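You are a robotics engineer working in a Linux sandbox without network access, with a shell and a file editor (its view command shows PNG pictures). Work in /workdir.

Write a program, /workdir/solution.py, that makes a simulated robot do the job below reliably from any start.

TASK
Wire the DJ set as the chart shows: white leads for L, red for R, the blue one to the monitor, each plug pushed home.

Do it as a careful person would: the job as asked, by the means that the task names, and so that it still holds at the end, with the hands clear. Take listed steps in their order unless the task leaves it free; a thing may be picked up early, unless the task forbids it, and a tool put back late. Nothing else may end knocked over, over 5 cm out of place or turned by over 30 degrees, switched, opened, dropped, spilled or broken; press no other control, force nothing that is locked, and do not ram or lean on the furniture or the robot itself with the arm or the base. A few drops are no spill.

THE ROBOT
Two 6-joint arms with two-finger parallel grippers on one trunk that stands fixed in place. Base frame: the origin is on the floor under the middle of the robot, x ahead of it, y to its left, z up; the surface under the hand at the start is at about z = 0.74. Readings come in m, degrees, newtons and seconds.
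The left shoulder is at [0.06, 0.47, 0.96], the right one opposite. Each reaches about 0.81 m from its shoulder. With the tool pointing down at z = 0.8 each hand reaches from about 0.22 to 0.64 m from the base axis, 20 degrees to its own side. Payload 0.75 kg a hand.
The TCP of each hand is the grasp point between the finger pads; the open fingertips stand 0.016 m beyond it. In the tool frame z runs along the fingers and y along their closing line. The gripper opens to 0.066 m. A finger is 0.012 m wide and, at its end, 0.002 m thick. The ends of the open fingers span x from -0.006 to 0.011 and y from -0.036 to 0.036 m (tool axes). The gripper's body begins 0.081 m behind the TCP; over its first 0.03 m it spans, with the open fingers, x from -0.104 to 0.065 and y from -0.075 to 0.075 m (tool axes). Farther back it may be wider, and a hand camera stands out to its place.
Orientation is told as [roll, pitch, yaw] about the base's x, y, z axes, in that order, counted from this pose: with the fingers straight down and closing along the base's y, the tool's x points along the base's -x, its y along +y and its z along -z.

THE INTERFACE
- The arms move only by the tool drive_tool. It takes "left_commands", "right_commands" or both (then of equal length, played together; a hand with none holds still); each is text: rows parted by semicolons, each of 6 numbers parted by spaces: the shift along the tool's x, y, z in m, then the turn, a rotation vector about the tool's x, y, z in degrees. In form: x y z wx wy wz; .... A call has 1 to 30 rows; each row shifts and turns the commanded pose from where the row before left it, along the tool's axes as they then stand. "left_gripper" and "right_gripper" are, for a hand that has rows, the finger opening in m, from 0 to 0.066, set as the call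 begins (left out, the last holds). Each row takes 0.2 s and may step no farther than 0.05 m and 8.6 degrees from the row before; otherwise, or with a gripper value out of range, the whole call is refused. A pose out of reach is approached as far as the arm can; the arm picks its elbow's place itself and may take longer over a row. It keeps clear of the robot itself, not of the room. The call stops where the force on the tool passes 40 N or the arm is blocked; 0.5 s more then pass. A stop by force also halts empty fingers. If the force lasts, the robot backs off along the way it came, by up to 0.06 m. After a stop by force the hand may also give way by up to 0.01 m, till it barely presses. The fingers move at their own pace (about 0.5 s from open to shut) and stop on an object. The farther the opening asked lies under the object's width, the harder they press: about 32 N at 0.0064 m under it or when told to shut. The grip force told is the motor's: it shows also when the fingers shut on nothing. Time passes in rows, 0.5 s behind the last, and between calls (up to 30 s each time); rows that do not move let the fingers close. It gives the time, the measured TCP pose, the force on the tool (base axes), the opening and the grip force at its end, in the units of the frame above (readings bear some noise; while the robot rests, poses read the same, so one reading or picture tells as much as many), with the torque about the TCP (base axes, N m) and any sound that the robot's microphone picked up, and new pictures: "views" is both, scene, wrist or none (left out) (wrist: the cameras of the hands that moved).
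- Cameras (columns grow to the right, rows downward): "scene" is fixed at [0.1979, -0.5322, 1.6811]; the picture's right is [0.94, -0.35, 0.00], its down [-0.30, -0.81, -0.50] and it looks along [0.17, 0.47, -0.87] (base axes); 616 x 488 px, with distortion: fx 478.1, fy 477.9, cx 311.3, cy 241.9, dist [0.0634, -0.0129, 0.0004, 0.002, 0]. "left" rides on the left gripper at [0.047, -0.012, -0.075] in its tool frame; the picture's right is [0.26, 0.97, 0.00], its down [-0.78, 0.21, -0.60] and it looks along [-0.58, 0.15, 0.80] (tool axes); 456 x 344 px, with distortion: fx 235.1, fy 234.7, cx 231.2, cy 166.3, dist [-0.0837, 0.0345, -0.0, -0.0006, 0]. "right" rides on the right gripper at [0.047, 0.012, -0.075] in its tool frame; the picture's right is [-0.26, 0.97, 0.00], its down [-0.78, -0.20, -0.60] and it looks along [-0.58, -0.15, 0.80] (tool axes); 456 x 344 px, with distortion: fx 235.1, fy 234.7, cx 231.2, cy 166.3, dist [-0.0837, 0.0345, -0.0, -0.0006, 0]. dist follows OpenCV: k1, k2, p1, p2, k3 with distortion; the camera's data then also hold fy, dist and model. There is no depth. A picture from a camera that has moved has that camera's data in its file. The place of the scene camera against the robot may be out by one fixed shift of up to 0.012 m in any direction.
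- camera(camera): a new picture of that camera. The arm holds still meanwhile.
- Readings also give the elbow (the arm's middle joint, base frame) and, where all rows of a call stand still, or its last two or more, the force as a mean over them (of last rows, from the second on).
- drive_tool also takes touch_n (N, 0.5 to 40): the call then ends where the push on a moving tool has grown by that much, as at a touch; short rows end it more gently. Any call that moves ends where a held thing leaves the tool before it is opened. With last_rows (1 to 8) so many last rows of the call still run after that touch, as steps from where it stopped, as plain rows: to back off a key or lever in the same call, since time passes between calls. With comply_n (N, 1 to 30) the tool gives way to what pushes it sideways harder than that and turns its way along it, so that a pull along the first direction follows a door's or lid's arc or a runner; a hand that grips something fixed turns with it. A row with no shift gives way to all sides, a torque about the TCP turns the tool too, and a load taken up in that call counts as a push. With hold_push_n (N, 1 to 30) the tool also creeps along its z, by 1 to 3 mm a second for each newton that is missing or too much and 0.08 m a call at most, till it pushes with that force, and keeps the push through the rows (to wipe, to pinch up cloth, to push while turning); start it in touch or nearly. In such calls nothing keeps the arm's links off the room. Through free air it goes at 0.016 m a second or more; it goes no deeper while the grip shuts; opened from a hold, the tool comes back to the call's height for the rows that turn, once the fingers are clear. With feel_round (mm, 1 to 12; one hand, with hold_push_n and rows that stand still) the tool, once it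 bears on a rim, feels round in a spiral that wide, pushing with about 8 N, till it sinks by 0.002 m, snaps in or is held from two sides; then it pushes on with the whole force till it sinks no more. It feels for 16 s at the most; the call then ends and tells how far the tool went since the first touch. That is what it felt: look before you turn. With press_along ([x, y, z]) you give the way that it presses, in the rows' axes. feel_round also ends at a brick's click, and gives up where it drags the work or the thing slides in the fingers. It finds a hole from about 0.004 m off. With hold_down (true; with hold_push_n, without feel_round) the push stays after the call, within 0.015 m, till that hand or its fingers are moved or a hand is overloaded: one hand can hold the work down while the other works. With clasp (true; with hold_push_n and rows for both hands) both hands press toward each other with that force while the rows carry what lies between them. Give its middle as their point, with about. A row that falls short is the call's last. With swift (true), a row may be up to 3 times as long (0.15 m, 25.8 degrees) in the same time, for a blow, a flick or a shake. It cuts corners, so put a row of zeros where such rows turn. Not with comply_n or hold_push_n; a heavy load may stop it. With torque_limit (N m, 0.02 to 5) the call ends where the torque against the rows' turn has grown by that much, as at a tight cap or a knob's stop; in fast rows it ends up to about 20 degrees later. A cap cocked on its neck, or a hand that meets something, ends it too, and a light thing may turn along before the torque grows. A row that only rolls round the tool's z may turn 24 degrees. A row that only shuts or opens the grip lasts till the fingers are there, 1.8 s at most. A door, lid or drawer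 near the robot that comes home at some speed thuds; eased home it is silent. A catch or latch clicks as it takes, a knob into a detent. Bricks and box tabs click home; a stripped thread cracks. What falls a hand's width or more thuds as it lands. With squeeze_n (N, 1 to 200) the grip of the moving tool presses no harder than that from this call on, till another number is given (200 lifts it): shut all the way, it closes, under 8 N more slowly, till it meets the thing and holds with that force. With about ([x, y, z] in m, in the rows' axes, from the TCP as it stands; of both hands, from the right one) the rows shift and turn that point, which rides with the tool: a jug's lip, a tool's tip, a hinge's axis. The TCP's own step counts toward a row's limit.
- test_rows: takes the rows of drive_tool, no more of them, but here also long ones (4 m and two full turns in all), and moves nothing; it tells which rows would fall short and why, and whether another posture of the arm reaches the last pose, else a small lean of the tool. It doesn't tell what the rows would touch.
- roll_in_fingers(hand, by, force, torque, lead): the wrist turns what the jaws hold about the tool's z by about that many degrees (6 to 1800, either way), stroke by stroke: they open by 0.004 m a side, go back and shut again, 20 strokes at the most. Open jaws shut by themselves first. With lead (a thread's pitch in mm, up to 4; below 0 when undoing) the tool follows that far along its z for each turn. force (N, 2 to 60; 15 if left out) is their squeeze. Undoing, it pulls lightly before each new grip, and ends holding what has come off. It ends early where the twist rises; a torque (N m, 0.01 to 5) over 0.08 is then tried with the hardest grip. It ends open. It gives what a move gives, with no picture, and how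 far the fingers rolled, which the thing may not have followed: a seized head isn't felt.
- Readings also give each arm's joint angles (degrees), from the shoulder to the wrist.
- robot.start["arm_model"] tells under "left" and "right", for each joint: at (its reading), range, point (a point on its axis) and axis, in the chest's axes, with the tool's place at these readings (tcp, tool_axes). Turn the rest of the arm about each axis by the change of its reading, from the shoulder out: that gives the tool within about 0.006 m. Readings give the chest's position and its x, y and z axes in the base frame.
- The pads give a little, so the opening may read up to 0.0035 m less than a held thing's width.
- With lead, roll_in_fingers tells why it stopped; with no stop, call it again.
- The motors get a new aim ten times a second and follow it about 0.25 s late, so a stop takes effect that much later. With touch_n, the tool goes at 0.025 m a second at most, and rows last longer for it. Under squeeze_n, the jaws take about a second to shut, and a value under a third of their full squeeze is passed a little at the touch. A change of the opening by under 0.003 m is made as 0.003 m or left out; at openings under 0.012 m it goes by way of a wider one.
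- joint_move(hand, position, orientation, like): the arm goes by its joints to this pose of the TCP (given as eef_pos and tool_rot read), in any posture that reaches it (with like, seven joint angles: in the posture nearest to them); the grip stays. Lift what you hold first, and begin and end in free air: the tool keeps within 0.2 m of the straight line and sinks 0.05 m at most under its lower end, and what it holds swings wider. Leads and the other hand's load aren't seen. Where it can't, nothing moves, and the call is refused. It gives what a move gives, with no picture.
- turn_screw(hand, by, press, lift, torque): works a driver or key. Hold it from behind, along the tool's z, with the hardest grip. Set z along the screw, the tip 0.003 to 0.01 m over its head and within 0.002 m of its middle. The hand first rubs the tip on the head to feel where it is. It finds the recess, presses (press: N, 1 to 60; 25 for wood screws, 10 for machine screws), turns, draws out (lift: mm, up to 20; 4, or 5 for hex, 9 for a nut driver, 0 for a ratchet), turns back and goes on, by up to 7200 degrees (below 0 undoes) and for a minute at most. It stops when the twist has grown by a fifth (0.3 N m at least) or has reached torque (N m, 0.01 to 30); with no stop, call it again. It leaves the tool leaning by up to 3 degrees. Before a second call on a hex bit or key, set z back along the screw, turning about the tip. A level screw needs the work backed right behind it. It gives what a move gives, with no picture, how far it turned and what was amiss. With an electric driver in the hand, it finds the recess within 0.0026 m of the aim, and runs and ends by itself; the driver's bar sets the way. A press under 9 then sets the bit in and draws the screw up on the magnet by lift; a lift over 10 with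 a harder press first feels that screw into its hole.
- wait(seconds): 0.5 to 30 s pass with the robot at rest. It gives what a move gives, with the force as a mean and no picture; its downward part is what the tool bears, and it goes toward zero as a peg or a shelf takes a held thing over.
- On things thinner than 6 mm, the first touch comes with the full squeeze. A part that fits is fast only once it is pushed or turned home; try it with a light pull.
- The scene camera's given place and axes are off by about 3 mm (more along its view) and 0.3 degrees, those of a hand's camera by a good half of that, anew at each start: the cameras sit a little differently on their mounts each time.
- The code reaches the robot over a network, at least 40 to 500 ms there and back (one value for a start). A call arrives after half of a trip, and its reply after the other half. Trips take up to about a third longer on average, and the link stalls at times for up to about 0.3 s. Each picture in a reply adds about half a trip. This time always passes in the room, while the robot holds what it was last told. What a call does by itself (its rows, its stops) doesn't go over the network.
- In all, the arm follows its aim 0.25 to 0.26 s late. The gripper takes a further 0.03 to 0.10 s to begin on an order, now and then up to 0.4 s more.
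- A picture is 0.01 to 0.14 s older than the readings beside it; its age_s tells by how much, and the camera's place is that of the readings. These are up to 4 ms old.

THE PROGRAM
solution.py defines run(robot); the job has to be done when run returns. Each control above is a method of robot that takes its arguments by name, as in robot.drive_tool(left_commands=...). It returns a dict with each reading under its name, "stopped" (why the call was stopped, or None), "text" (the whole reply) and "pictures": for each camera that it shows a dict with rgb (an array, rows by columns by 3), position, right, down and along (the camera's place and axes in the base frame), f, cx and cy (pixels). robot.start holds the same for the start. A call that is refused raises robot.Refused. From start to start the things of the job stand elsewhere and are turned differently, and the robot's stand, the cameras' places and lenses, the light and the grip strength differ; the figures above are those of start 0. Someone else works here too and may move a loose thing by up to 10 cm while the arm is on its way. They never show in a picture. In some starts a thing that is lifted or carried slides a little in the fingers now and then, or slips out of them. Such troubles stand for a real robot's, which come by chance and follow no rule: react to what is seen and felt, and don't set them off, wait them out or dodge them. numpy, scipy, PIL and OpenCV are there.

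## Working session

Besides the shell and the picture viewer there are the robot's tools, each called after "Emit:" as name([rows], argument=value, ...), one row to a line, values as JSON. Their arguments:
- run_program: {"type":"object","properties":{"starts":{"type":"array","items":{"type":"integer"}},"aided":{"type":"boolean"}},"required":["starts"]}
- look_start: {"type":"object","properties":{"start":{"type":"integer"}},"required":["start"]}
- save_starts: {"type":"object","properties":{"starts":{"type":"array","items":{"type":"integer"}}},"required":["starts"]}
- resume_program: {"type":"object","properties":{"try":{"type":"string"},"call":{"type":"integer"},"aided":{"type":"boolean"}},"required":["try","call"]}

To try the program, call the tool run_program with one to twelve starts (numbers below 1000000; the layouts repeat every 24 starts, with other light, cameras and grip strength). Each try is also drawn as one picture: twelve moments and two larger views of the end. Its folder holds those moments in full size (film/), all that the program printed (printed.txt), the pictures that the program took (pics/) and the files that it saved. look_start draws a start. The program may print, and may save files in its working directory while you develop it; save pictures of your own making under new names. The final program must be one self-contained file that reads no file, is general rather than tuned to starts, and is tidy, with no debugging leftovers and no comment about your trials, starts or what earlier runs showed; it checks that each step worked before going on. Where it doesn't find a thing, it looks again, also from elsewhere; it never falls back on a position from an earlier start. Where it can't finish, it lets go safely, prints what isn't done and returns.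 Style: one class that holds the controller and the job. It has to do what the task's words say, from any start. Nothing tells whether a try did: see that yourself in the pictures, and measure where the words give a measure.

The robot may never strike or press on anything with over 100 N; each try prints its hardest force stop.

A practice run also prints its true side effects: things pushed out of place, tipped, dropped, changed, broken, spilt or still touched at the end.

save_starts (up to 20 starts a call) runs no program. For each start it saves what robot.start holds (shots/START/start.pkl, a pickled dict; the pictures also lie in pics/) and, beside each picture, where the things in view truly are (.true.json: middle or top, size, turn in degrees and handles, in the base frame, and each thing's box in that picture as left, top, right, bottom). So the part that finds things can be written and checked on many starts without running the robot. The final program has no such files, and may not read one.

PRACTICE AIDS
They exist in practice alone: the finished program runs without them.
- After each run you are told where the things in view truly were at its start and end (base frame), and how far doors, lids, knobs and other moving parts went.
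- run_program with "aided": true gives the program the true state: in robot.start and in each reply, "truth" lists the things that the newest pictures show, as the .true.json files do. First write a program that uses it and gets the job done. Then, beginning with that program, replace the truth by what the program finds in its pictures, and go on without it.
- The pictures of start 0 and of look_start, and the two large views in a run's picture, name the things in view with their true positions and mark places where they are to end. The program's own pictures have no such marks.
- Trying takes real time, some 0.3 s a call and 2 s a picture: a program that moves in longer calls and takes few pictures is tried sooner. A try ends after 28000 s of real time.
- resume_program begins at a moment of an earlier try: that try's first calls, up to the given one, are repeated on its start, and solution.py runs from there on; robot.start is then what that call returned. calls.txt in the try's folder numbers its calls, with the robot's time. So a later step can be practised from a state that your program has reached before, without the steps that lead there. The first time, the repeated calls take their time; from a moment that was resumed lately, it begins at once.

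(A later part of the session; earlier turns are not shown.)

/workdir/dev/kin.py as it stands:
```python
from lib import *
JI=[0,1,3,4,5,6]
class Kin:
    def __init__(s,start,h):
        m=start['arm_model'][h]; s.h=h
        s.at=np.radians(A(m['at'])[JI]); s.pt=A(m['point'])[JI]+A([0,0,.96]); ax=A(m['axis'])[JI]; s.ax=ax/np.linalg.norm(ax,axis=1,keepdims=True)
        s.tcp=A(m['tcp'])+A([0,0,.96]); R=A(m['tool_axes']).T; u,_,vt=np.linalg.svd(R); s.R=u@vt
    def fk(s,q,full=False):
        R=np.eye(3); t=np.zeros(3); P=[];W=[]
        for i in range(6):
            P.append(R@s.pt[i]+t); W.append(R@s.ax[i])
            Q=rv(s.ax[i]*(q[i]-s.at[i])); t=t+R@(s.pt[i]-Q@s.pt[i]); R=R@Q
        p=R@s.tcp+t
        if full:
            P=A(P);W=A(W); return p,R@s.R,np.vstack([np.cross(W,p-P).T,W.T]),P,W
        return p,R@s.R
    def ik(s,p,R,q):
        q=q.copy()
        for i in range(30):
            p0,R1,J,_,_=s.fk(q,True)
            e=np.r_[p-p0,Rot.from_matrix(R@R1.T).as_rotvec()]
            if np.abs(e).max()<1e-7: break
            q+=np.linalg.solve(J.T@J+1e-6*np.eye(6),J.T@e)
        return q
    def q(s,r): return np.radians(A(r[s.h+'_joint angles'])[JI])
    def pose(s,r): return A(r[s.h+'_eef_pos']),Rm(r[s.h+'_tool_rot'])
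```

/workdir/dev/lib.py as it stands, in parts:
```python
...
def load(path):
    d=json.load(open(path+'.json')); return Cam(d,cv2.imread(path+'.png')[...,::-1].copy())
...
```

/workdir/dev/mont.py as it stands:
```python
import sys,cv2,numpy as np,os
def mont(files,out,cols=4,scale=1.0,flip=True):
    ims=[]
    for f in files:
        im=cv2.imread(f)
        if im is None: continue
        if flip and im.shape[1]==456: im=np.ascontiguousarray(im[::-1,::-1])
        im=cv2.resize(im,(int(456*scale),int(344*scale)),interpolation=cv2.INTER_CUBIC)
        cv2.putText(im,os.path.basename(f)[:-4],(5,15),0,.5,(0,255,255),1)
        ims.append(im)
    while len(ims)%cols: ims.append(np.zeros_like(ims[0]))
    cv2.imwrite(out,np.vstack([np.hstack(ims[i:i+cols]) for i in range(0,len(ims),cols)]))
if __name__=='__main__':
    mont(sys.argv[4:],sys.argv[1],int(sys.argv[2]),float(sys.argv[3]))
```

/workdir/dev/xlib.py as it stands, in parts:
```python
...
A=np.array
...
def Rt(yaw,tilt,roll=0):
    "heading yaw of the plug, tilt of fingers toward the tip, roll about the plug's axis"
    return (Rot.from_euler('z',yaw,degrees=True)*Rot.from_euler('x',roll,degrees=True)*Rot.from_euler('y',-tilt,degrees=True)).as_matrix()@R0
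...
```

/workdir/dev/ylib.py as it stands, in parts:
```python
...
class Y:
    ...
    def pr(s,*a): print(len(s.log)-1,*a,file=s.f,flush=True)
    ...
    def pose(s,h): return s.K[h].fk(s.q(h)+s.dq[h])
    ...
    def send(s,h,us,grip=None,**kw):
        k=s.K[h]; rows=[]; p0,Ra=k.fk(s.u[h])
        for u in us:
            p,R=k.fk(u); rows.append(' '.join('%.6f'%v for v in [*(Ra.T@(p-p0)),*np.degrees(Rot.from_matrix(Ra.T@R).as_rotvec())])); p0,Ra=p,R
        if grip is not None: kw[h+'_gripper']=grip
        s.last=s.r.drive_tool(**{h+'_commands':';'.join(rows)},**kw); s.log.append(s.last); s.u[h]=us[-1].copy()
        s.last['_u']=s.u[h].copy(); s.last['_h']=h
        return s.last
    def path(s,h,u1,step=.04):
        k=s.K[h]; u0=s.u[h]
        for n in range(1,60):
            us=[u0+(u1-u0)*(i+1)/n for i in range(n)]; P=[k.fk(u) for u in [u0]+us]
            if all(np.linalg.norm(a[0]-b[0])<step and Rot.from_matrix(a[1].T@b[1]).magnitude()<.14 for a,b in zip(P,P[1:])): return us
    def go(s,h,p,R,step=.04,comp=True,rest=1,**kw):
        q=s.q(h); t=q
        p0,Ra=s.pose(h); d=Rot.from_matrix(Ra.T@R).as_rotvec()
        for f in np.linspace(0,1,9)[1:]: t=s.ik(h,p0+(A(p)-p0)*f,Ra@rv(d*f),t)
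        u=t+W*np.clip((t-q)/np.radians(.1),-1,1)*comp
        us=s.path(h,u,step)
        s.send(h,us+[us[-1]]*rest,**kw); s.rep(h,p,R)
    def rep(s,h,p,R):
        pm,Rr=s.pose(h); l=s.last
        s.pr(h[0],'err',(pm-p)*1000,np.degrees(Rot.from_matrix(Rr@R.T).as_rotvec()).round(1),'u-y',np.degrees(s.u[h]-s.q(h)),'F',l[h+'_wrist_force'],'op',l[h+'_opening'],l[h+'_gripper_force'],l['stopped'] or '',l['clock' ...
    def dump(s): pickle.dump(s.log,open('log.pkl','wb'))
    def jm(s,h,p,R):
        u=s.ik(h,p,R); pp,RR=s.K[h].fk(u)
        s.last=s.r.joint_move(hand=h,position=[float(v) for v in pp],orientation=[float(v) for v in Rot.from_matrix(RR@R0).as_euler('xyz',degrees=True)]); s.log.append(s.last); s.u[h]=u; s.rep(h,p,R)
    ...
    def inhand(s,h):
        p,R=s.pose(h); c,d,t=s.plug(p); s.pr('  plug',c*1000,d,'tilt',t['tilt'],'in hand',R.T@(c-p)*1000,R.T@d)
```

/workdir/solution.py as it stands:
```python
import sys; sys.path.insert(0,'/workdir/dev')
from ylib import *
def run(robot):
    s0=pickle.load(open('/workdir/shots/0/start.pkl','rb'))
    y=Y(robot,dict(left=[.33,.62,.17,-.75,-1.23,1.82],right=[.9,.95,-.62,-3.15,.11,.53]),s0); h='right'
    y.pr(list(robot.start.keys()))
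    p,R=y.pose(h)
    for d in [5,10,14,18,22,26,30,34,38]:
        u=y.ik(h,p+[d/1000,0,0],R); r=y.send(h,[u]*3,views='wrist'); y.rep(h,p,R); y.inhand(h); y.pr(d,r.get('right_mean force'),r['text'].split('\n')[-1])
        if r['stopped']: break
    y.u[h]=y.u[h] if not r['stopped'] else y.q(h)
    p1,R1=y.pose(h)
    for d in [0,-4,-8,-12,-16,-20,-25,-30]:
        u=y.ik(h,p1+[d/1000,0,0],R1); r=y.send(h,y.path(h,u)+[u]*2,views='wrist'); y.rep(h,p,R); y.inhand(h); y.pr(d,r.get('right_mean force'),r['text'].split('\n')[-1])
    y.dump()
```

```bash
cd /workdir; cat dev/feat0.py dev/ba0.py; cat runs/007_start0/calls.txt | cut -c1-200 | tail -12
```

```text
from kin import *
def colmaps(im):
    f=im.astype(np.float32); r,g,b=f[...,0],f[...,1],f[...,2]
    s=r+g+b+30
    return (r-np.maximum(g,b))/s*3,(b-r)/s*3,f.min(2)
def blobs(cam):
    res=.001; x1,y1=.6,.66
    im=top(cam,.747,.14,x1,-.62,y1,res)
    X,Y=np.meshgrid(np.arange(x1,.14,-res),np.arange(y1,-.62,-res),indexing='ij')
    P=np.stack([X,Y,X*0+.747],-1); d=P-cam.p; dist=np.linalg.norm(d,axis=-1)
    ok=(d@cam.R[:,2]>.6*dist)&(-d[...,2]>.55*dist)
    red,blue,w=colmaps(im)
    bg=cv2.morphologyEx(cv2.GaussianBlur(w,(0,0),1),cv2.MORPH_OPEN,cv2.getStructuringElement(2,(29,29)))
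    out=[]
    for name,m in [('red',red>.5),('blue',blue>.45),('white',(w>bg*1.25+12))]:
        m=cv2.morphologyEx((m&ok).astype(np.uint8),cv2.MORPH_OPEN,cv2.getStructuringElement(2,(10,10)),anchor=(-1,-1)) if 0 else cv2.morphologyEx((m&ok).astype(np.uint8),cv2.MORPH_OPEN,cv2.getStructuringElement(2,(11,11)))
        n,lab,st,ce=cv2.connectedComponentsWithStats(m)
        for i in range(1,n):
            pts=np.argwhere(lab==i); ev=np.sqrt(np.linalg.eigvalsh(np.cov(pts.T))*12)
            if 29<ev[1]<48 and 11<ev[0]<22:
                p=A([x1-ce[i][1]*res,y1-ce[i][0]*res,.747]); out.append((name,p,cam.proj(p),ev))
    return out
def rings(cam):
    im=cv2.resize(cam.rgb,None,fx=3,fy=3,interpolation=cv2.INTER_CUBIC)
    red,blue,w=colmaps(im)
    bg=cv2.morphologyEx(cv2.GaussianBlur(w,(0,0),2),cv2.MORPH_OPEN,np.ones((45,45)))
    out=[]
    for name,m in [('red',red>.45),('blue',blue>.45),('white',w>bg*1.6+20)]:
        cs,hi=cv2.findContours(m.astype(np.uint8),cv2.RETR_CCOMP,cv2.CHAIN_APPROX_NONE)
        for c,h in zip(cs,hi[0] if hi is not None else []):
            if h[3]<0 or len(c)<40: continue
            o=cs[h[3]]; e1=cv2.fitEllipse(c); e2=cv2.fitEllipse(o)
            a1=np.pi/4*e1[1][0]*e1[1][1]; a2=np.pi/4*e2[1][0]*e2[1][1]
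            if abs(cv2.contourArea(c)/a1-1)>.03 or abs(cv2.contourArea(o)/a2-1)>.03 or np.hypot(*np.subtract(e1[0],e2[0]))>2.5: continue
            uv=((A(e1[0])+A(e2[0]))/2+.5)/3-.5
            d=cam.ray(uv); t=(.775-cam.p[2])/d[2]
            size=max(e2[1])/3
            out.append((name,uv,size,max(e1[1])/3))
    return out
if __name__=='__main__':
    for s in [0,1,12,18]:
        log=pickle.load(open(f'runs/005_start{s}/log.pkl','rb')); F={}
        for i,r in enumerate(log):
            for h,d in r['pictures'].items():
                c=Cam(d); F[i,h]=(blobs(c),rings(c) if h!='scene' else [])
        pickle.dump(F,open(f'dev/F{s}.pkl','wb'))
        print(s,[(k[0],len(v[0]),len(v[1])) for k,v in F.items() if k[1]=='left'],[(k[0],len(v[0]),len(v[1])) for k,v in F.items() if k[1]=='right'])
        print(np.median([b[3] for v in F.values() for b in v[0]],0))
        for i,h in [(8,'left'),(8,'right'),(11,'left'),(11,'right')]:
            c=Cam(log[i]['pictures'][h])
            for name,uv,so,si in F[i,h][1]:
                n=c.norm(uv); z=.022*235/so; print(i,h,name,(c.p+c.R@np.r_[n,1]*z).round(3),round(si/so,2))
from kin import *
import sys
np.set_printoptions(suppress=True,linewidth=200,precision=2)
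COL='blue white red white red blue white red white red white red white red'.split()
def truths(log):
    T={}
    for r in log:
        th=r.get('truth',[])
        for i,t in enumerate(th):
            if t['name'].endswith('lead') : lead=t
            if 'plug' in t['name']:
                c=A(t['centre']); e=min((A(k) for k in lead['corners']),key=lambda k:np.linalg.norm(k-c))
                if np.linalg.norm(e-c)<.04: T[tuple(t['centre'])]=(t['name'].split()[0],c,(c-e)/np.linalg.norm(c-e))
    return list(T.values())
MASS=[0,0,0,0,0,0]
def grav(k,q):
    p,R,J,P,W=k.fk(q,True)
    pts=[(1,(P[1]+P[2])/2,.8),(2,(P[2]+P[4])/2,.75),(4,P[5],.45),(5,p-R[:,2]*.08,.5)]
    t=np.zeros(6)
    for j,c,m in pts:
        for i in range(j+1): t[i]+=W[i]@np.cross(c-P[i],[0,0,-9.81*m])
    return t
def run(s,mode,verbose=False):
    log=pickle.load(open(f'runs/005_start{s}/log.pkl','rb')); F=pickle.load(open(f'dev/F{s}.pkl','rb')); T=truths(log)
    K={h:Kin(log[0],h) for h in ['left','right']}; V=[]
    for (i,h),(bl,ri) in F.items():
        if h=='scene': continue
        k=K[h]; c=Cam(log[i]['pictures'][h]); p,R=k.pose(log[i]); q=k.ik(p,R,k.q(log[i]))
        qp=k.q(log[max(i-1,0)])
        V.append(dict(i=i,h=h,c=c,q=q,mp=R.T@(c.p-p),mR=R.T@c.R,g=grav(k,q),sg=np.tanh((q-qp)/.02),bl=bl,ri=ri))
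    xm,ym={0:(.535,0.0),1:(.585,.135),12:(.49,.03),18:(.585,.135)}[s]
    ry=A([.36,.275,.228,.141,.094,.047,0,-.047,-.094,-.141,-.228,-.275,-.372,-.42])+ym
    rings=np.stack([ry*0+xm,ry,ry*0+.78],1)
    NP=6+6+6+6+6
    def pose(v,x):
        a=x[:NP] if v['h']=='left' else x[NP:2*NP]
        q=v['q']+a[:6]
        if 'g' in mode: q=q+a[12:18]*v['g']
        if 'b' in mode: q=q+a[18:24]*v['sg']
        if 't' in mode: q=q+a[24:30]*np.tanh(v['g']/.1)
        p,R=K[v['h']].fk(q)
        return p+R@(v['mp']+a[6:9]),R@rv(a[9:12])@v['mR']
    x=np.r_[np.zeros(2*NP),rings.ravel(),-.009]
    sig=np.tile(np.r_[[.03]*6,[.002]*3,[.004]*3,[.01]*6,[.01]*6,[.01]*6],2)
    for it,gate in enumerate([.03,.02,.012,.008,.006]):
        obs=[]
        rings=x[2*NP:-1].reshape(-1,3)
        for v in V:
            p,R=pose(v,x); c=v['c']; o=[]
            for name,_,uv,_ in v['bl']:
                d=R@np.r_[c.norm(uv),1]; w=p+d*(.747-p[2])/d[2]
                e=[(np.linalg.norm((t[1]+x[-1]*t[2]-w)[:2]),j) for j,t in enumerate(T) if t[0]==name]
                if min(e)[0]<gate: o.append((0,min(e)[1],uv))
            if it>=2:
              for name,uv,so,si in v['ri']:
                w=p+R@np.r_[c.norm(uv),1]*.028*235/so
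                if abs(w[0]-xm)>.09: continue
                d=w-p; d/=np.linalg.norm(d)
                e=[(np.linalg.norm(np.cross(rings[j]-p,d)),j) for j in range(14) if COL[j]==name]
                if min(e)[0]<(gate*2.5 if it<4 else gate): o.append((1,min(e)[1],uv))
            obs.append(o)
        def res(x,ret=False):
            rings=x[2*NP:-1].reshape(-1,3); out=[];per=[]
            for v,o in zip(V,obs):
                if not o: per.append(np.zeros((0,2))); continue
                p,R=pose(v,x)
                P=A([rings[j] if t else T[j][1]+x[-1]*T[j][2] for t,j,_ in o])
                e=v['c'].proj(P,p,R)-A([u for _,_,u in o]); out.append(e.ravel()); per.append(e)
            if ret: return per
            return np.r_[np.concatenate(out),x[:2*NP]/sig,(rings-np.stack([ry*0+xm,ry,ry*0+.78],1)).ravel()/.05]
        x=least_squares(res,x,loss='soft_l1',x_scale=.01,max_nfev=8).x
    per=res(x,True); e=np.linalg.norm(np.vstack(per),axis=1)
    print(s,mode,'n',len(e),'median',np.median(e).round(2),'p90',np.percentile(e,90).round(2),'body off',x[-1].round(4))
    for a in (x[:NP],x[NP:2*NP]):
        print('  dq',np.degrees(a[:6]),'mount',a[6:9]*1000,np.degrees(a[9:12]))
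        print('     g',np.degrees(a[12:18]),'b',np.degrees(a[18:24]),'t',np.degrees(a[24:30]))
    if verbose:
        print((x[2*NP:-1].reshape(-1,3)*1000).T.round(1))
        print(' '.join(f"{v['i']}{v['h'][0]}:{p.mean(0).round(1)}" for v,p in zip(V,per) if len(p)))
if __name__=='__main__':
    for m in sys.argv[2].split(','): run(int(sys.argv[1]),m,len(sys.argv)>3)
15 30.2 s drive_tool
16 31.7 s drive_tool
17 33.3 s drive_tool
18 34.9 s drive_tool
19 36.3 s drive_tool
20 38.3 s drive_tool
21 39.7 s drive_tool
22 41.2 s drive_tool
23 42.7 s drive_tool
24 47.6 s drive_tool
25 49.4 s drive_tool
26 51.4 s drive_tool
```

```bash
cd /workdir; ls runs/007_start0/pics/*.png | xargs -n1 basename | tr '\n' ' '; python3 dev/mont.py v/a.png 3 1.2 runs/007_start0/pics/{010,013,019,022,023,024}_right.png runs/008_start0/pics/{001,006,009}_right.png
```

```text
000_left.png 000_right.png 000_scene.png 003_right.png 005_right.png 006_right.png 007_right.png 008_right.png 010_right.png 011_right.png 012_right.png 013_right.png 015_right.png 016_right.png 016_scene.png 017_right.png 017_scene.png 018_right.png 018_scene.png 019_right.png 020_right.png 021_right.png 022_right.png 024_right.png 025_right.png 026_right.png 027_right.png 029_right.png 029_scene.png 030_right.png 030_scene.png 031_right.png 031_scene.png [ WARN:0@0.031] global loadsave.cpp:275 findDecoder imread_('runs/007_start0/pics/023_right.png'): can't open/read file: check file path/integrity
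[ WARN:0@0.037] global loadsave.cpp:275 findDecoder imread_('runs/008_start0/pics/001_right.png'): can't open/read file: check file path/integrity
[ WARN:0@0.037] global loadsave.cpp:275 findDecoder imread_('runs/008_start0/pics/006_right.png'): can't open/read file: check file path/integrity
[ WARN:0@0.037] global loadsave.cpp:275 findDecoder imread_('runs/008_start0/pics/009_right.png'): can't open/read file: check file path/integrity
```

View /workdir/v/a.png

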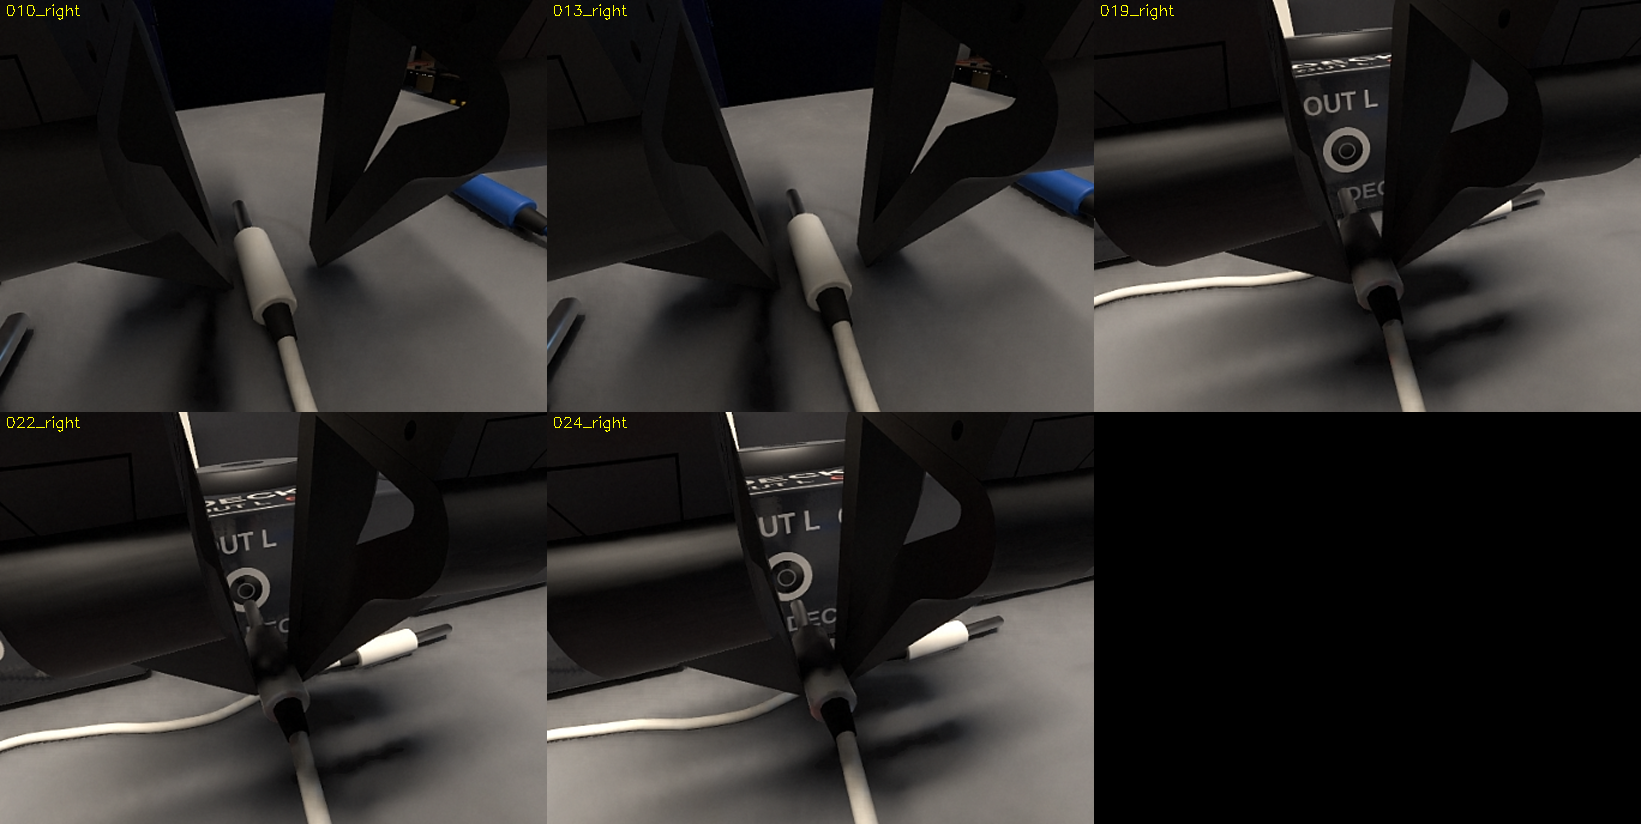

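```bash
cd /workdir; ls runs/008_start0/ runs/008_start0/pics | tr '\n' ' '; python3 dev/mont.py v/a.png 3 1.3 runs/007_start0/pics/{025,026,027,029,030,031}_right.png; python3 - <<'E'
import pickle,cv2,numpy as np
L=pickle.load(open('runs/008_start0/log.pkl','rb'))
ims=[cv2.resize(np.ascontiguousarray(L[i]['pictures']['right']['rgb'][::-1,::-1,::-1][70:290,100:330]),None,fx=2.3,fy=2.3,interpolation=cv2.INTER_CUBIC) for i in (1,4,6,7,8,12)]
ims=[(255*(i/255)**.55).astype(np.uint8) for i in ims]
cv2.imwrite('v/b.png',np.vstack([np.hstack(ims[:3]),np.hstack(ims[3:])]))
E
```

```text
runs/008_start0/: calls.txt film film.png log.pkl out.txt pics printed.txt solution.py  runs/008_start0/pics: 033_right.json 033_right.png 033_scene.json 033_scene.png 034_right.json 034_right.png 035_right.json 035_right.png 036_right.json 036_right.png 038_right.json 038_right.png 039_right.json 039_right.png 040_right.json 040_right.png 041_right.json 041_right.png 043_right.json 043_right.png 044_right.json 044_right.png 045_right.json 045_right.png 046_right.json 046_right.png 048_right.json 048_right.png 049_right.json 049_right.png 050_right.json 050_right.png 051_right.json 051_right.png 053_right.json 053_right.png 054_right.json 054_right.png 
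```

View /workdir/v/b.png

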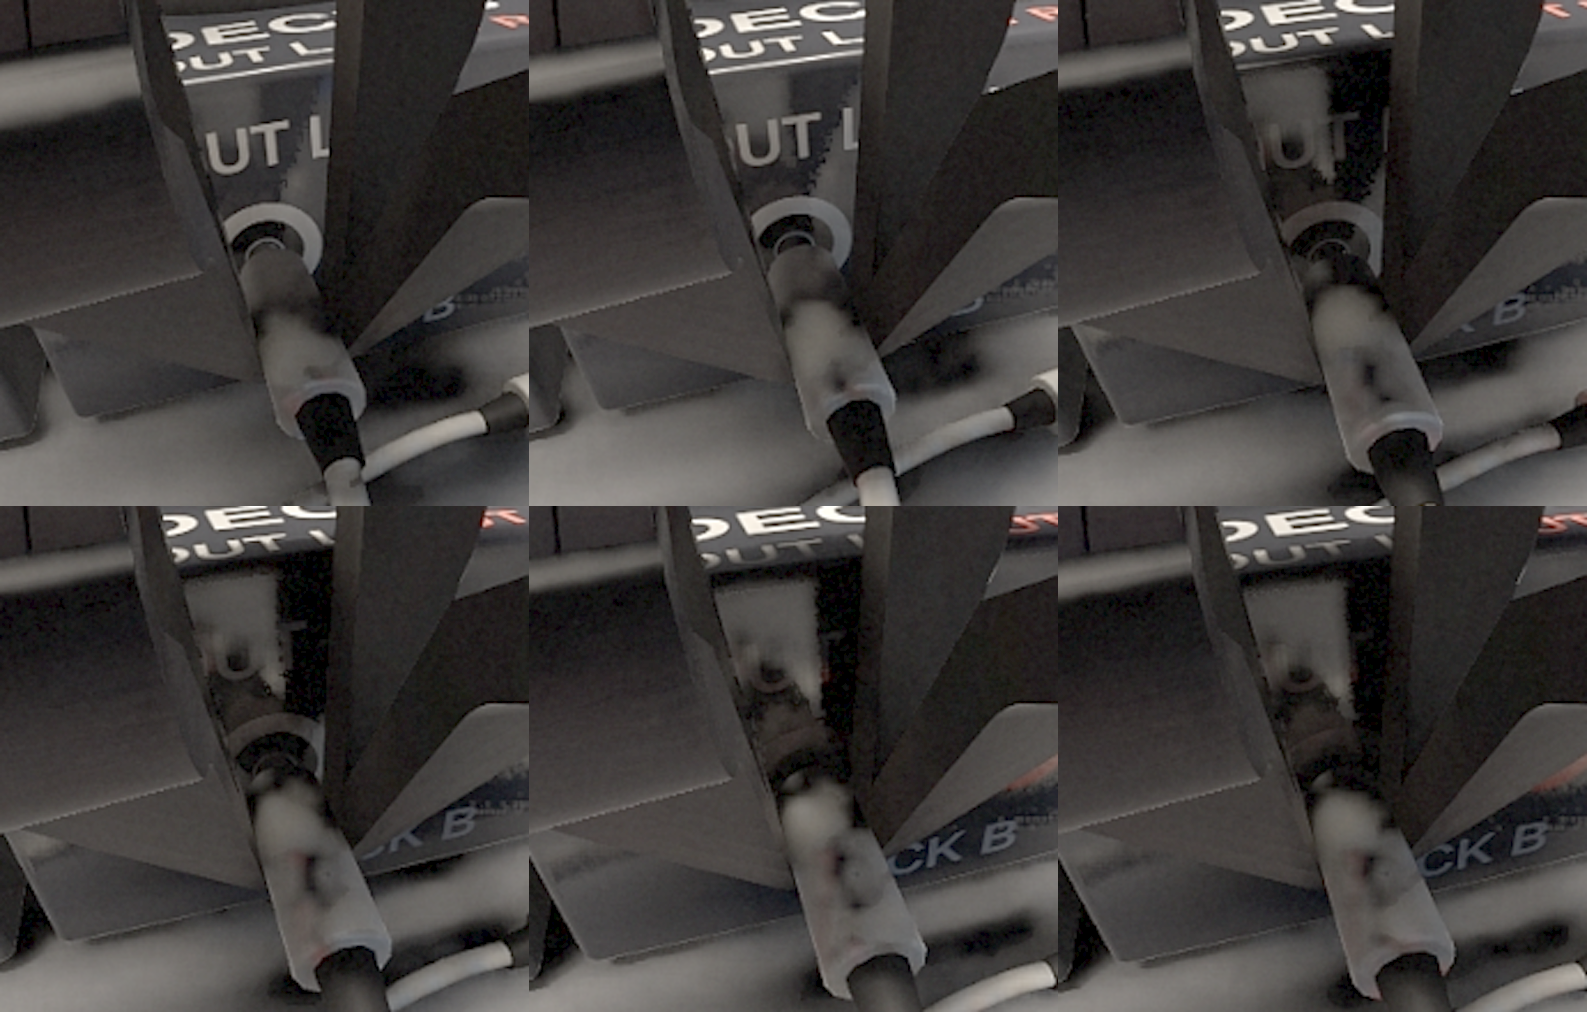

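```bash
cd /workdir; python3 - <<'E'
import pickle
for r in ('007','008'):
    L=pickle.load(open(f'runs/{r}_start0/log.pkl','rb'))
    for i,l in enumerate(L):
        for line in l['text'].split('\n'):
            if not line.startswith(('left_','right_','clock','chest')): print(r,i,line[:200])
    print(set(k for l in L for k in l))
E
cat runs/007_start0/solution.py; cat runs/008_start0/printed.txt | tail -30 | cut -c1-300
```

```text
007 3 right joints allow a turn about the tool's z of: [40.0, -300.0]
007 4 right joints allow a turn about the tool's z of: [40.0, -300.0]
007 5 right joints allow a turn about the tool's z of: [40.0, -300.0]
007 6 right joints allow a turn about the tool's z of: [40.0, -300.0]
007 7 right joints allow a turn about the tool's z of: [40.0, -300.0]
007 8 right joints allow a turn about the tool's z of: [40.0, -300.0]
007 9 right joints allow a turn about the tool's z of: [40.0, -300.0]
007 10 right joints allow a turn about the tool's z of: [40.0, -300.0]
007 11 right joints allow a turn about the tool's z of: [40.0, -300.0]
007 12 right joints allow a turn about the tool's z of: [40.0, -300.0]
007 13 right joints allow a turn about the tool's z of: [50.0, -300.0]
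007 14 right joints allow a turn about the tool's z of: [120.0, -230.0]
007 15 right joints allow a turn about the tool's z of: [120.0, -230.0]
007 16 right joints allow a turn about the tool's z of: [120.0, -230.0]
007 17 right joints allow a turn about the tool's z of: [120.0, -220.0]
007 18 right joints allow a turn about the tool's z of: [120.0, -220.0]
007 19 right joints allow a turn about the tool's z of: [120.0, -220.0]
007 20 right joints allow a turn about the tool's z of: [120.0, -220.0]
007 21 right joints allow a turn about the tool's z of: [120.0, -220.0]
007 22 right joints allow a turn about the tool's z of: [120.0, -220.0]
007 23 right joints allow a turn about the tool's z of: [120.0, -220.0]
007 24 right joints allow a turn about the tool's z of: [130.0, -210.0]
007 24 the right tool went since the first touch: [0.0219, 0.0002, -0.002]
007 24 stopped in row 3 (right hand): it sank and bears again, or is held from two sides; the commanded pose is now the measured one
007 25 right joints allow a turn about the tool's z of: [130.0, -210.0]
007 26 right joints allow a turn about the tool's z of: [130.0, -210.0]
{'stopped in row 3 (right hand)', 'right_mean force', 'left_elbow', 'chest position', '_u', 'right_eef_pos', 'pictures', 'text', 'left_gripper_force', 'left_moment', 'left_wrist_force', 'right_wrist_force', 'left_mean force', '_h', 'right_opening', 'right_joint angles', 'left_eef_pos', 'right_moment', 'right_elbow', 'truth', 'chest axes', 'right_tool_rot', 'clock', 'right_gripper_force', 'left_tool_rot', 'stopped', 'left_opening', 'arm_model', 'the right tool went since the first touch', "right joints allow a turn about the tool's z of", 'left_joint angles'}
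008 0 right joints allow a turn about the tool's z of: [130.0, -210.0]
008 1 right joints allow a turn about the tool's z of: [130.0, -210.0]
008 2 right joints allow a turn about the tool's z of: [130.0, -210.0]
008 3 right joints allow a turn about the tool's z of: [130.0, -210.0]
008 4 right joints allow a turn about the tool's z of: [130.0, -210.0]
008 5 right joints allow a turn about the tool's z of: [130.0, -210.0]
008 6 right joints allow a turn about the tool's z of: [130.0, -210.0]
008 7 right joints allow a turn about the tool's z of: [130.0, -210.0]
008 8 right joints allow a turn about the tool's z of: [130.0, -210.0]
008 9 right joints allow a turn about the tool's z of: [130.0, -210.0]
008 9 stops so far: 1, the hardest at 42 N
008 9 stopped in row 3 (right hand): the force on the tool passed its limit at 42 N (the readings are from after the stop); the commanded pose is now the measured one
008 10 right joints allow a turn about the tool's z of: [130.0, -210.0]
008 10 stops so far: 1, the hardest at 42 N
008 11 right joints allow a turn about the tool's z of: [130.0, -210.0]
008 11 stops so far: 1, the hardest at 42 N
008 12 right joints allow a turn about the tool's z of: [130.0, -210.0]
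008 12 stops so far: 1, the hardest at 42 N
008 13 right joints allow a turn about the tool's z of: [130.0, -210.0]
008 13 stops so far: 1, the hardest at 42 N
008 14 right joints allow a turn about the tool's z of: [130.0, -210.0]
008 14 stops so far: 1, the hardest at 42 N
008 15 right joints allow a turn about the tool's z of: [130.0, -210.0]
008 15 stops so far: 1, the hardest at 42 N
008 16 right joints allow a turn about the tool's z of: [130.0, -210.0]
008 16 stops so far: 1, the hardest at 42 N
008 17 right joints allow a turn about the tool's z of: [130.0, -210.0]
008 17 stops so far: 1, the hardest at 42 N
{'stopped in row 3 (right hand)', 'right_mean force', 'left_elbow', 'chest position', '_u', 'right_eef_pos', 'pictures', 'text', 'left_gripper_force', 'left_moment', 'left_wrist_force', 'right_wrist_force', 'left_mean force', '_h', 'right_opening', 'right_joint angles', 'left_eef_pos', 'right_moment', 'right_elbow', 'stops so far', 'truth', 'chest axes', 'right_tool_rot', 'clock', 'right_gripper_force', 'left_tool_rot', 'stopped', 'left_opening', 'arm_model', "right joints allow a turn about the tool's z of", 'left_joint angles'}
import sys; sys.path.insert(0,'/workdir/dev')
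from ylib import *
def run(robot):
    y=Y(robot,dict(left=[.33,.62,.17,-.75,-1.23,1.82],right=[.9,.95,-.62,-3.15,.11,.53])); h='right'
    y.jm('left',A([.25,.55,1.0]),Rt(0,0))
    y.jm(h,A([.4,-.3,.9]),Rt(0,0))
    c,d,_=y.plug(A([.421,-.378,.747])); b=c-.009*d; yaw=np.degrees(np.arctan2(d[1],d[0]))
    R=Rt(yaw,20); g=b-R@A([.003,0,.011])
    y.go(h,g+[0,0,.04],R,views='wrist',grip=.04); y.fine(h,g+[0,0,.04],R,views='wrist')
    y.go(h,g+[0,0,.008],R,step=.012,views='wrist',grip=.03); y.fine(h,g+[0,0,.008],R,views='wrist')
    y.go(h,g-[0,0,.003],R,step=.005,views='wrist')
    y.send(h,[y.u[h]]*3,grip=0.,views='wrist'); y.rep(h,g,R); y.inhand(h)
    y.go(h,g+[0,0,.06],R,step=.02,views='both'); y.inhand(h)
    R=Rt(0,20); S=A([.5263,-.2529,.7805])
    def at(gap,off=(0,0,0)): return S-[.047+gap,0,0]+off-R@A([.003,0,.011])
    y.go(h,at(.06)+[0,0,.03],R,views='both'); y.inhand(h)
    y.go(h,at(.03),R,step=.015,views='both'); y.inhand(h)
    y.go(h,at(.02,(0,.01,0)),R,step=.015,views='wrist'); y.inhand(h)
    y.go(h,at(.02,(0,-.01,0)),R,step=.015,views='wrist'); y.inhand(h)
    y.go(h,at(.015),R,step=.015,views='wrist'); y.fine(h,at(.015),R,views='wrist'); y.inhand(h)
    y.go(h,at(.004),R,step=.005,views='wrist'); y.fine(h,at(.004),R,views='wrist'); y.inhand(h)
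    y.dump()
    r=y.send(h,[y.u[h]]*3,hold_push_n=20,feel_round=4,press_along=[float(v) for v in R.T@A([1,0,0.])],views='both'); y.rep(h,at(-.03),R); y.inhand(h); y.pr(r['text'])
    r=y.send(h,[y.u[h]]*3,views='both'); y.rep(h,at(-.03),R); y.inhand(h)
    r=y.send(h,[y.u[h]]*3,grip=.03,views='both'); y.rep(h,at(-.03),R); y.inhand(h)
    y.dump()
```

View /workdir/v/a.png

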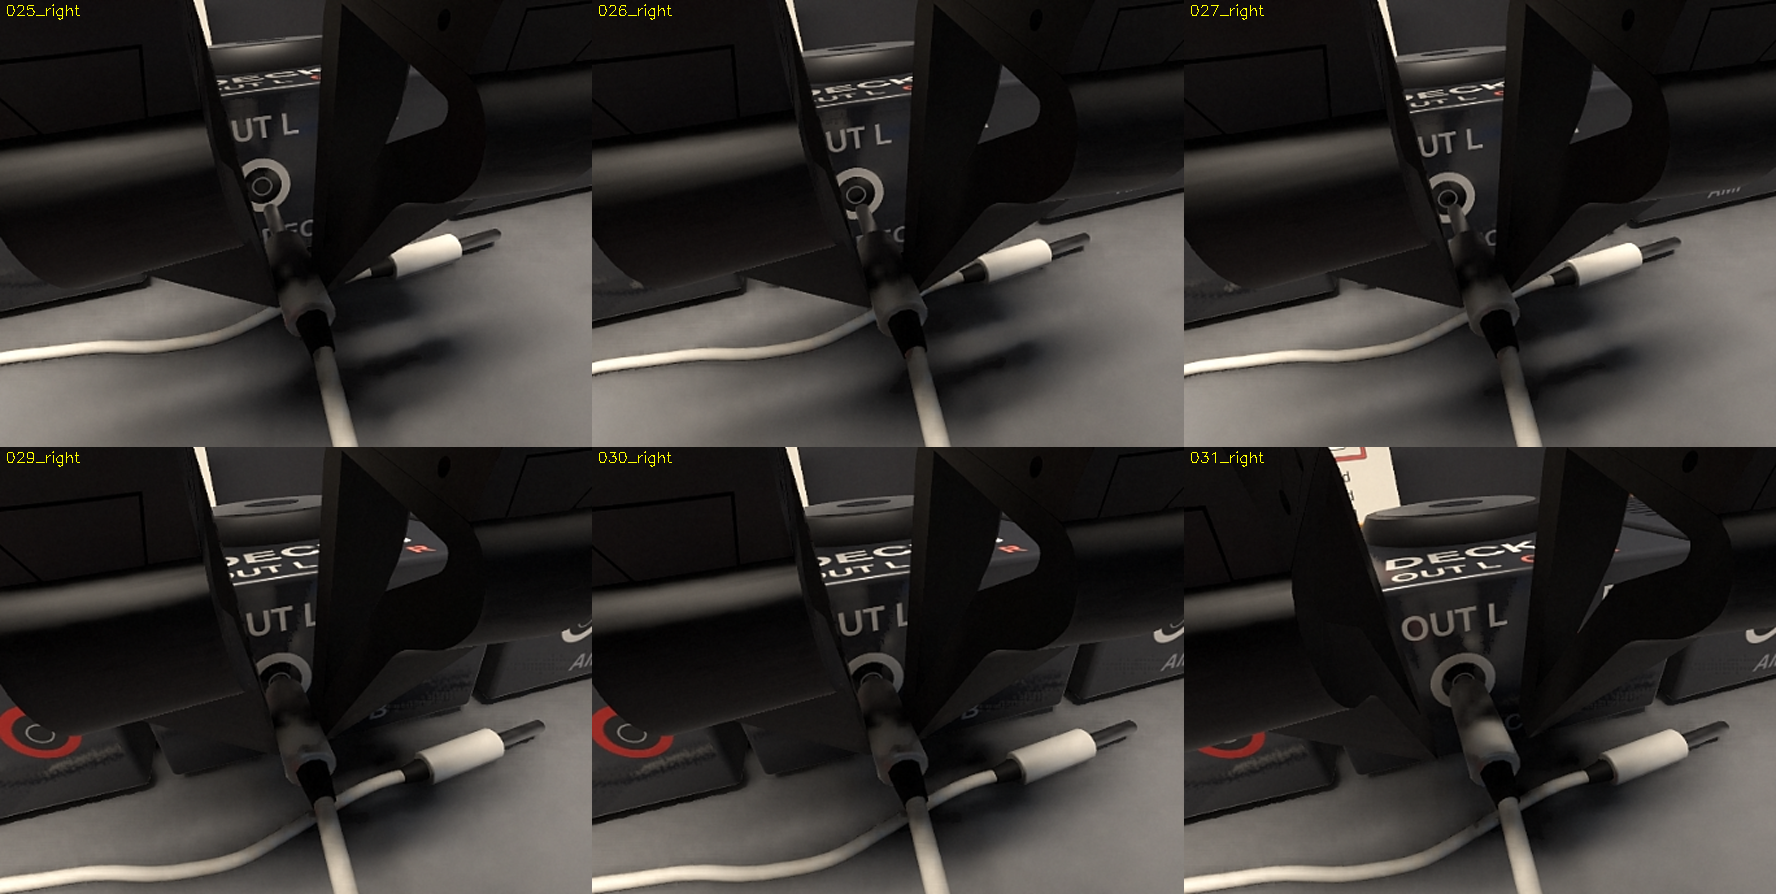

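```bash
cd /workdir; cat dev/t4.py; cat > solution.py <<'E'
import sys; sys.path.insert(0,'/workdir/dev')
from ylib import *
KP=np.degrees(A([2.1,4.5,5.7,2,3.4,2]))
def run(robot):
    s0=pickle.load(open('/workdir/shots/0/start.pkl','rb'))
    y=Y(robot,dict(left=[.33,.62,.17,-.75,-1.23,1.82],right=[.9,.95,-.62,-3.15,.11,.53]),s0); h='right'
    # observer
    y.jm('left',A([.33,.05,1.0]),Rt(-60,0))
    p,R=y.pose(h)
    def show(r,tag):
        y.rep(h,p,R); y.inhand(h); y.pr(tag,r.get('right_mean force'),r['right_moment'],[l for l in r['text'].split('\n') if not l.startswith(('left','right','chest','clock'))])
    def wrench(F):
        q=y.q(h); pp,RR,J,_,_=y.K[h].fk(q+y.dq[h],True)
        arm=RR@A([.003,0,.011])
        return q+J.T@np.r_[F,np.cross(arm,F)]/KP
    for f in [-5,-8,-8,-10,-10,-10,-10]:
        u=wrench(A([f,0,0.])); r=y.send(h,[u]*3); 
        r=y.send(h,[u]*2,views='wrist'); show(r,f)
        if y.pose(h)[0][0]<p[0]-.006: break
    for f in [8,10,12,15,18,21,24,27,30,33]:
        u=wrench(A([f,0,0.])); r=y.send(h,y.path(h,u)+[u]*3,views='wrist'); show(r,f)
        if r['stopped']: y.u[h]=y.q(h); break
    u=wrench(A([0,0,0.])); r=y.send(h,y.path(h,u)+[u]*3,views='wrist'); show(r,0)
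    r=y.send(h,[u]*3,grip=.04,views='wrist'); show(r,'open')
    y.go(h,p+[-.01,0,.08],R,views='wrist')
    y.go(h,A([.50,-.25,.85]),Rt(-90,0),views='wrist',grip=.066)
    y.go(h,A([.52,-.25,.845]),Rt(-90,0),views='wrist')
    y.dump()
E
```

```text
from kin import *
np.set_printoptions(suppress=True,linewidth=200,precision=2)
s0=pickle.load(open('shots/0/start.pkl','rb')); k=Kin(s0,'right')
log=pickle.load(open('runs/008_start0/log.pkl','rb'))
print(log[8]['text'].replace('\n',' | ')[330:])
for r in log[1:]:
    q=k.ik(*k.pose(r),k.q(r)); J=k.fk(q,True)[2]
    F=A(r.get('right_mean force')); M=A(r['right_moment'])
    print(np.degrees(r['_u']-q),-J.T@np.r_[F,M],F,M)
```

Emit:
resume_program(try="007_start0", call=25, aided=true)

```text
start 0: the program ran to its end; ended at 101 s after 30 calls; force stops 0; side effects: none; picture: runs/009_start0/film.png
truly, at the start (base frame, m): white lead middle [0.482, -0.047, 0.743]; white plug middle [0.465, 0.237, 0.747], turned 8.0 degrees; white plug middle [0.499, -0.33, 0.747], turned 8.0 degrees; red lead middle [0.387, 0.043, 0.743]; red plug middle [0.376, 0.326, 0.747], turned 33.0 degrees; red plug middle [0.389, -0.238, 0.747], turned 7.0 degrees; white lead middle [0.395, -0.094, 0.744]; white plug middle [0.355, 0.187, 0.747], turned 12.0 degrees; white plug middle [0.421, -0.378, 0.747], turned -176.0 degrees; red lead middle [0.335, 0.096, 0.743]; red plug middle [0.328, 0.38, 0.747], turned 176.0 degrees; red plug middle [0.342, -0.188, 0.747], turned 177.0 degrees; blue lead middle [0.307, -0.113, 0.743]; blue plug middle [0.311, 0.172, 0.747], turned 0.0 degrees; blue plug middle [0.31, -0.396, 0.747], turned 178.0 degrees; white lead middle [0.282, 0.008, 0.743]
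truly, at the end (base frame, m): white lead middle [0.482, -0.047, 0.743]; white plug middle [0.465, 0.237, 0.747], turned 8.0 degrees; white plug middle [0.499, -0.33, 0.747], turned 8.0 degrees; red lead middle [0.387, 0.043, 0.743]; red plug middle [0.376, 0.326, 0.747], turned 35.0 degrees; red plug middle [0.389, -0.238, 0.747], turned 9.0 degrees; white lead middle [0.38, -0.077, 0.751]; white plug middle [0.355, 0.197, 0.747], turned 15.0 degrees; white plug middle [0.517, -0.256, 0.785], turned -90.0 degrees; red lead middle [0.335, 0.096, 0.743]; red plug middle [0.328, 0.38, 0.747], turned 176.0 degrees; red plug middle [0.343, -0.188, 0.747], turned 2.0 degrees; blue lead middle [0.307, -0.113, 0.743]; blue plug middle [0.311, 0.172, 0.747], turned 0.0 degrees; blue plug middle [0.31, -0.396, 0.747], turned 178.0 degrees; white lead middle [0.282, 0.008, 0.743]
```

```bash
cd /workdir; cut -c1-200 runs/009_start0/out.txt | grep -v "^.. r err" ; python3 - <<'E'
import pickle,cv2,numpy as np
L=pickle.load(open('runs/009_start0/log.pkl','rb'))
ims=[cv2.resize(np.ascontiguousarray(L[i]['pictures']['right']['rgb'][::-1,::-1,::-1]),None,fx=2,fy=2,interpolation=cv2.INTER_CUBIC) for i in (-2,-1)]
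ims=[(255*(i/255)**.7).astype(np.uint8) for i in ims]
cv2.imwrite('v/b.png',np.hstack(ims))
E
```

```text
1 l err [-0.57  2.35 -7.44] [0.8 0.5 0.1] u-y [-359.89   -0.21   -1.08   -0.04    0.36 -360.02] F [-4.5, 7.7, -3.6] op 0.0659 0.0  52.4 []
3 r err [-0.09 -0.1   0.01] [-0.1  0.   0.2] u-y [0.51 0.18 0.29 0.24 0.19 0.14] F [6.2, 0.5, 0.6] op 0.0126 32.5  55.1 []
3   plug [ 510. -252.  785.] [1. 0. 0.] tilt 90 in hand [-7.07  1.65 10.12] [-0.95 -0.01  0.32]
3 -5 [5.38, 0.38, 1.03] [-0.04, 0.0, -0.07] []
5 r err [-0.19 -0.07  0.01] [-0.1 -0.1  0.2] u-y [ 0.79  0.31  0.39  0.47  0.47 -0.17] F [7.2, -0.7, 1.0] op 0.0126 31.9  57.9 []
5   plug [ 510. -252.  785.] [1. 0. 0.] tilt 90 in hand [-7.15  1.63 10.17] [-0.95 -0.01  0.33]
5 -8 [7.42, -0.64, 1.23] [-0.08, -0.05, -0.07] []
7 r err [-0.2  -0.07 -0.09] [-0.1 -0.1  0.2] u-y [ 0.82  0.26  0.49  0.31  0.35 -0.01] F [7.8, -0.7, -0.7] op 0.0126 32.2  60.8 []
7   plug [ 510. -252.  785.] [1. 0. 0.] tilt 90 in hand [-7.18  1.62 10.08] [-0.95 -0.01  0.33]
7 -8 [7.7, -0.74, 0.84] [-0.11, -0.1, -0.06] []
9 r err [-0.27 -0.28 -0.07] [-0.3 -0.1  0.3] u-y [ 0.99  0.34  0.63  0.57  0.31 -0.  ] F [9.8, -0.9, 0.0] op 0.0126 31.8  63.6 []
9   plug [ 510. -252.  785.] [1. 0. 0.] tilt 90 in hand [-7.26  1.82 10.12] [-0.95 -0.01  0.33]
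9 -10 [8.9, -0.84, 0.63] [0.0, -0.12, -0.11] []
11   plug [ 510. -252.  785.] [1. 0. 0.] tilt 90 in hand [-7.27  1.81 10.12] [-0.95 -0.01  0.33]
11 -10 [9.55, -0.97, 0.41] [-0.04, -0.14, -0.06] []
13   plug [ 510. -252.  785.] [1. 0. 0.] tilt 90 in hand [-7.27  1.81 10.12] [-0.95 -0.01  0.33]
13 -10 [9.57, -1.29, 0.17] [-0.03, -0.09, -0.1] []
15   plug [ 510. -252.  785.] [1. 0. 0.] tilt 90 in hand [-7.37  1.82 10.06] [-0.95 -0.01  0.33]
15 -10 [9.56, -1.27, 0.28] [-0.02, -0.11, -0.12] []
16   plug [ 510. -252.  785.] [ 1.    0.   -0.03] tilt 89 in hand [-7.12  2.03 10.25] [-0.94 -0.01  0.35]
16 8 [-6.91, 0.16, -4.82] [0.13, -0.01, 0.15] []
17   plug [ 510. -252.  785.] [ 1.    0.   -0.03] tilt 89 in hand [-6.98  1.95 10.16] [-0.94 -0.01  0.35]
17 10 [-9.18, 0.95, -2.79] [-0.01, 0.18, 0.04] []
18   plug [ 510. -252.  785.] [ 1.    0.   -0.03] tilt 89 in hand [-6.89  1.96 10.2 ] [-0.94 -0.01  0.35]
18 12 [-14.79, -0.75, -0.91] [0.13, -0.04, 0.01] []
19   plug [ 510. -252.  785.] [ 1.    0.   -0.03] tilt 89 in hand [-6.72  2.08 10.2 ] [-0.94 -0.01  0.35]
19 15 [-14.59, 1.32, -0.94] [-0.06, 0.16, 0.08] []
20   plug [ 510. -253.  785.] [ 1.    0.   -0.03] tilt 89 in hand [-6.32  1.64 10.14] [-0.94 -0.01  0.34]
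20 18 [-16.73, 1.67, -3.64] [0.05, 0.16, 0.08] []
21   plug [ 511. -253.  786.] [1. 0. 0.] tilt 89 in hand [-6.6   2.17  9.44] [-0.95 -0.    0.32]
21 21 [-20.81, 1.19, -3.97] [0.16, 0.08, 0.08] []
22   plug [ 511. -253.  786.] [1. 0. 0.] tilt 89 in hand [-6.55  2.12  9.37] [-0.95 -0.    0.31]
22 24 [-25.98, -0.05, -3.67] [0.14, -0.04, 0.2] []
23   plug [ 511. -253.  786.] [1. 0. 0.] tilt 89 in hand [-6.44  2.21  9.28] [-0.95 -0.    0.31]
23 27 [-26.05, 2.19, -2.36] [-0.04, 0.25, 0.12] []
24   plug [ 513. -254.  787.] [1. 0. 0.] tilt 89 in hand [-5.88  2.14  9.15] [-0.95  0.    0.31]
24 30 [-25.81, 2.56, -4.38] [0.01, 0.41, 0.07] []
25   plug [ 518. -256.  789.] [ 1.    0.   -0.03] tilt 88 in hand [-5.35  2.44  9.43] [-0.94  0.01  0.35]
25 33 [-25.39, 3.21, -4.61] [-0.01, 0.46, 0.14] ['heard: snap']
26   plug [ 518. -256.  788.] [ 1.    0.   -0.03] tilt 88 in hand [-5.55  2.36 10.12] [-0.94  0.01  0.34]
26 0 [-1.22, 0.02, -4.07] [-0.03, -0.08, 0.01] []
27   plug [ 517. -256.  785.] [1. 0. 0.] tilt 90 in hand [-3.83  2.23 12.57] [-0.95 -0.    0.32]
27 open [-0.06, 0.15, -0.55] [-0.02, 0.01, -0.02] []
```

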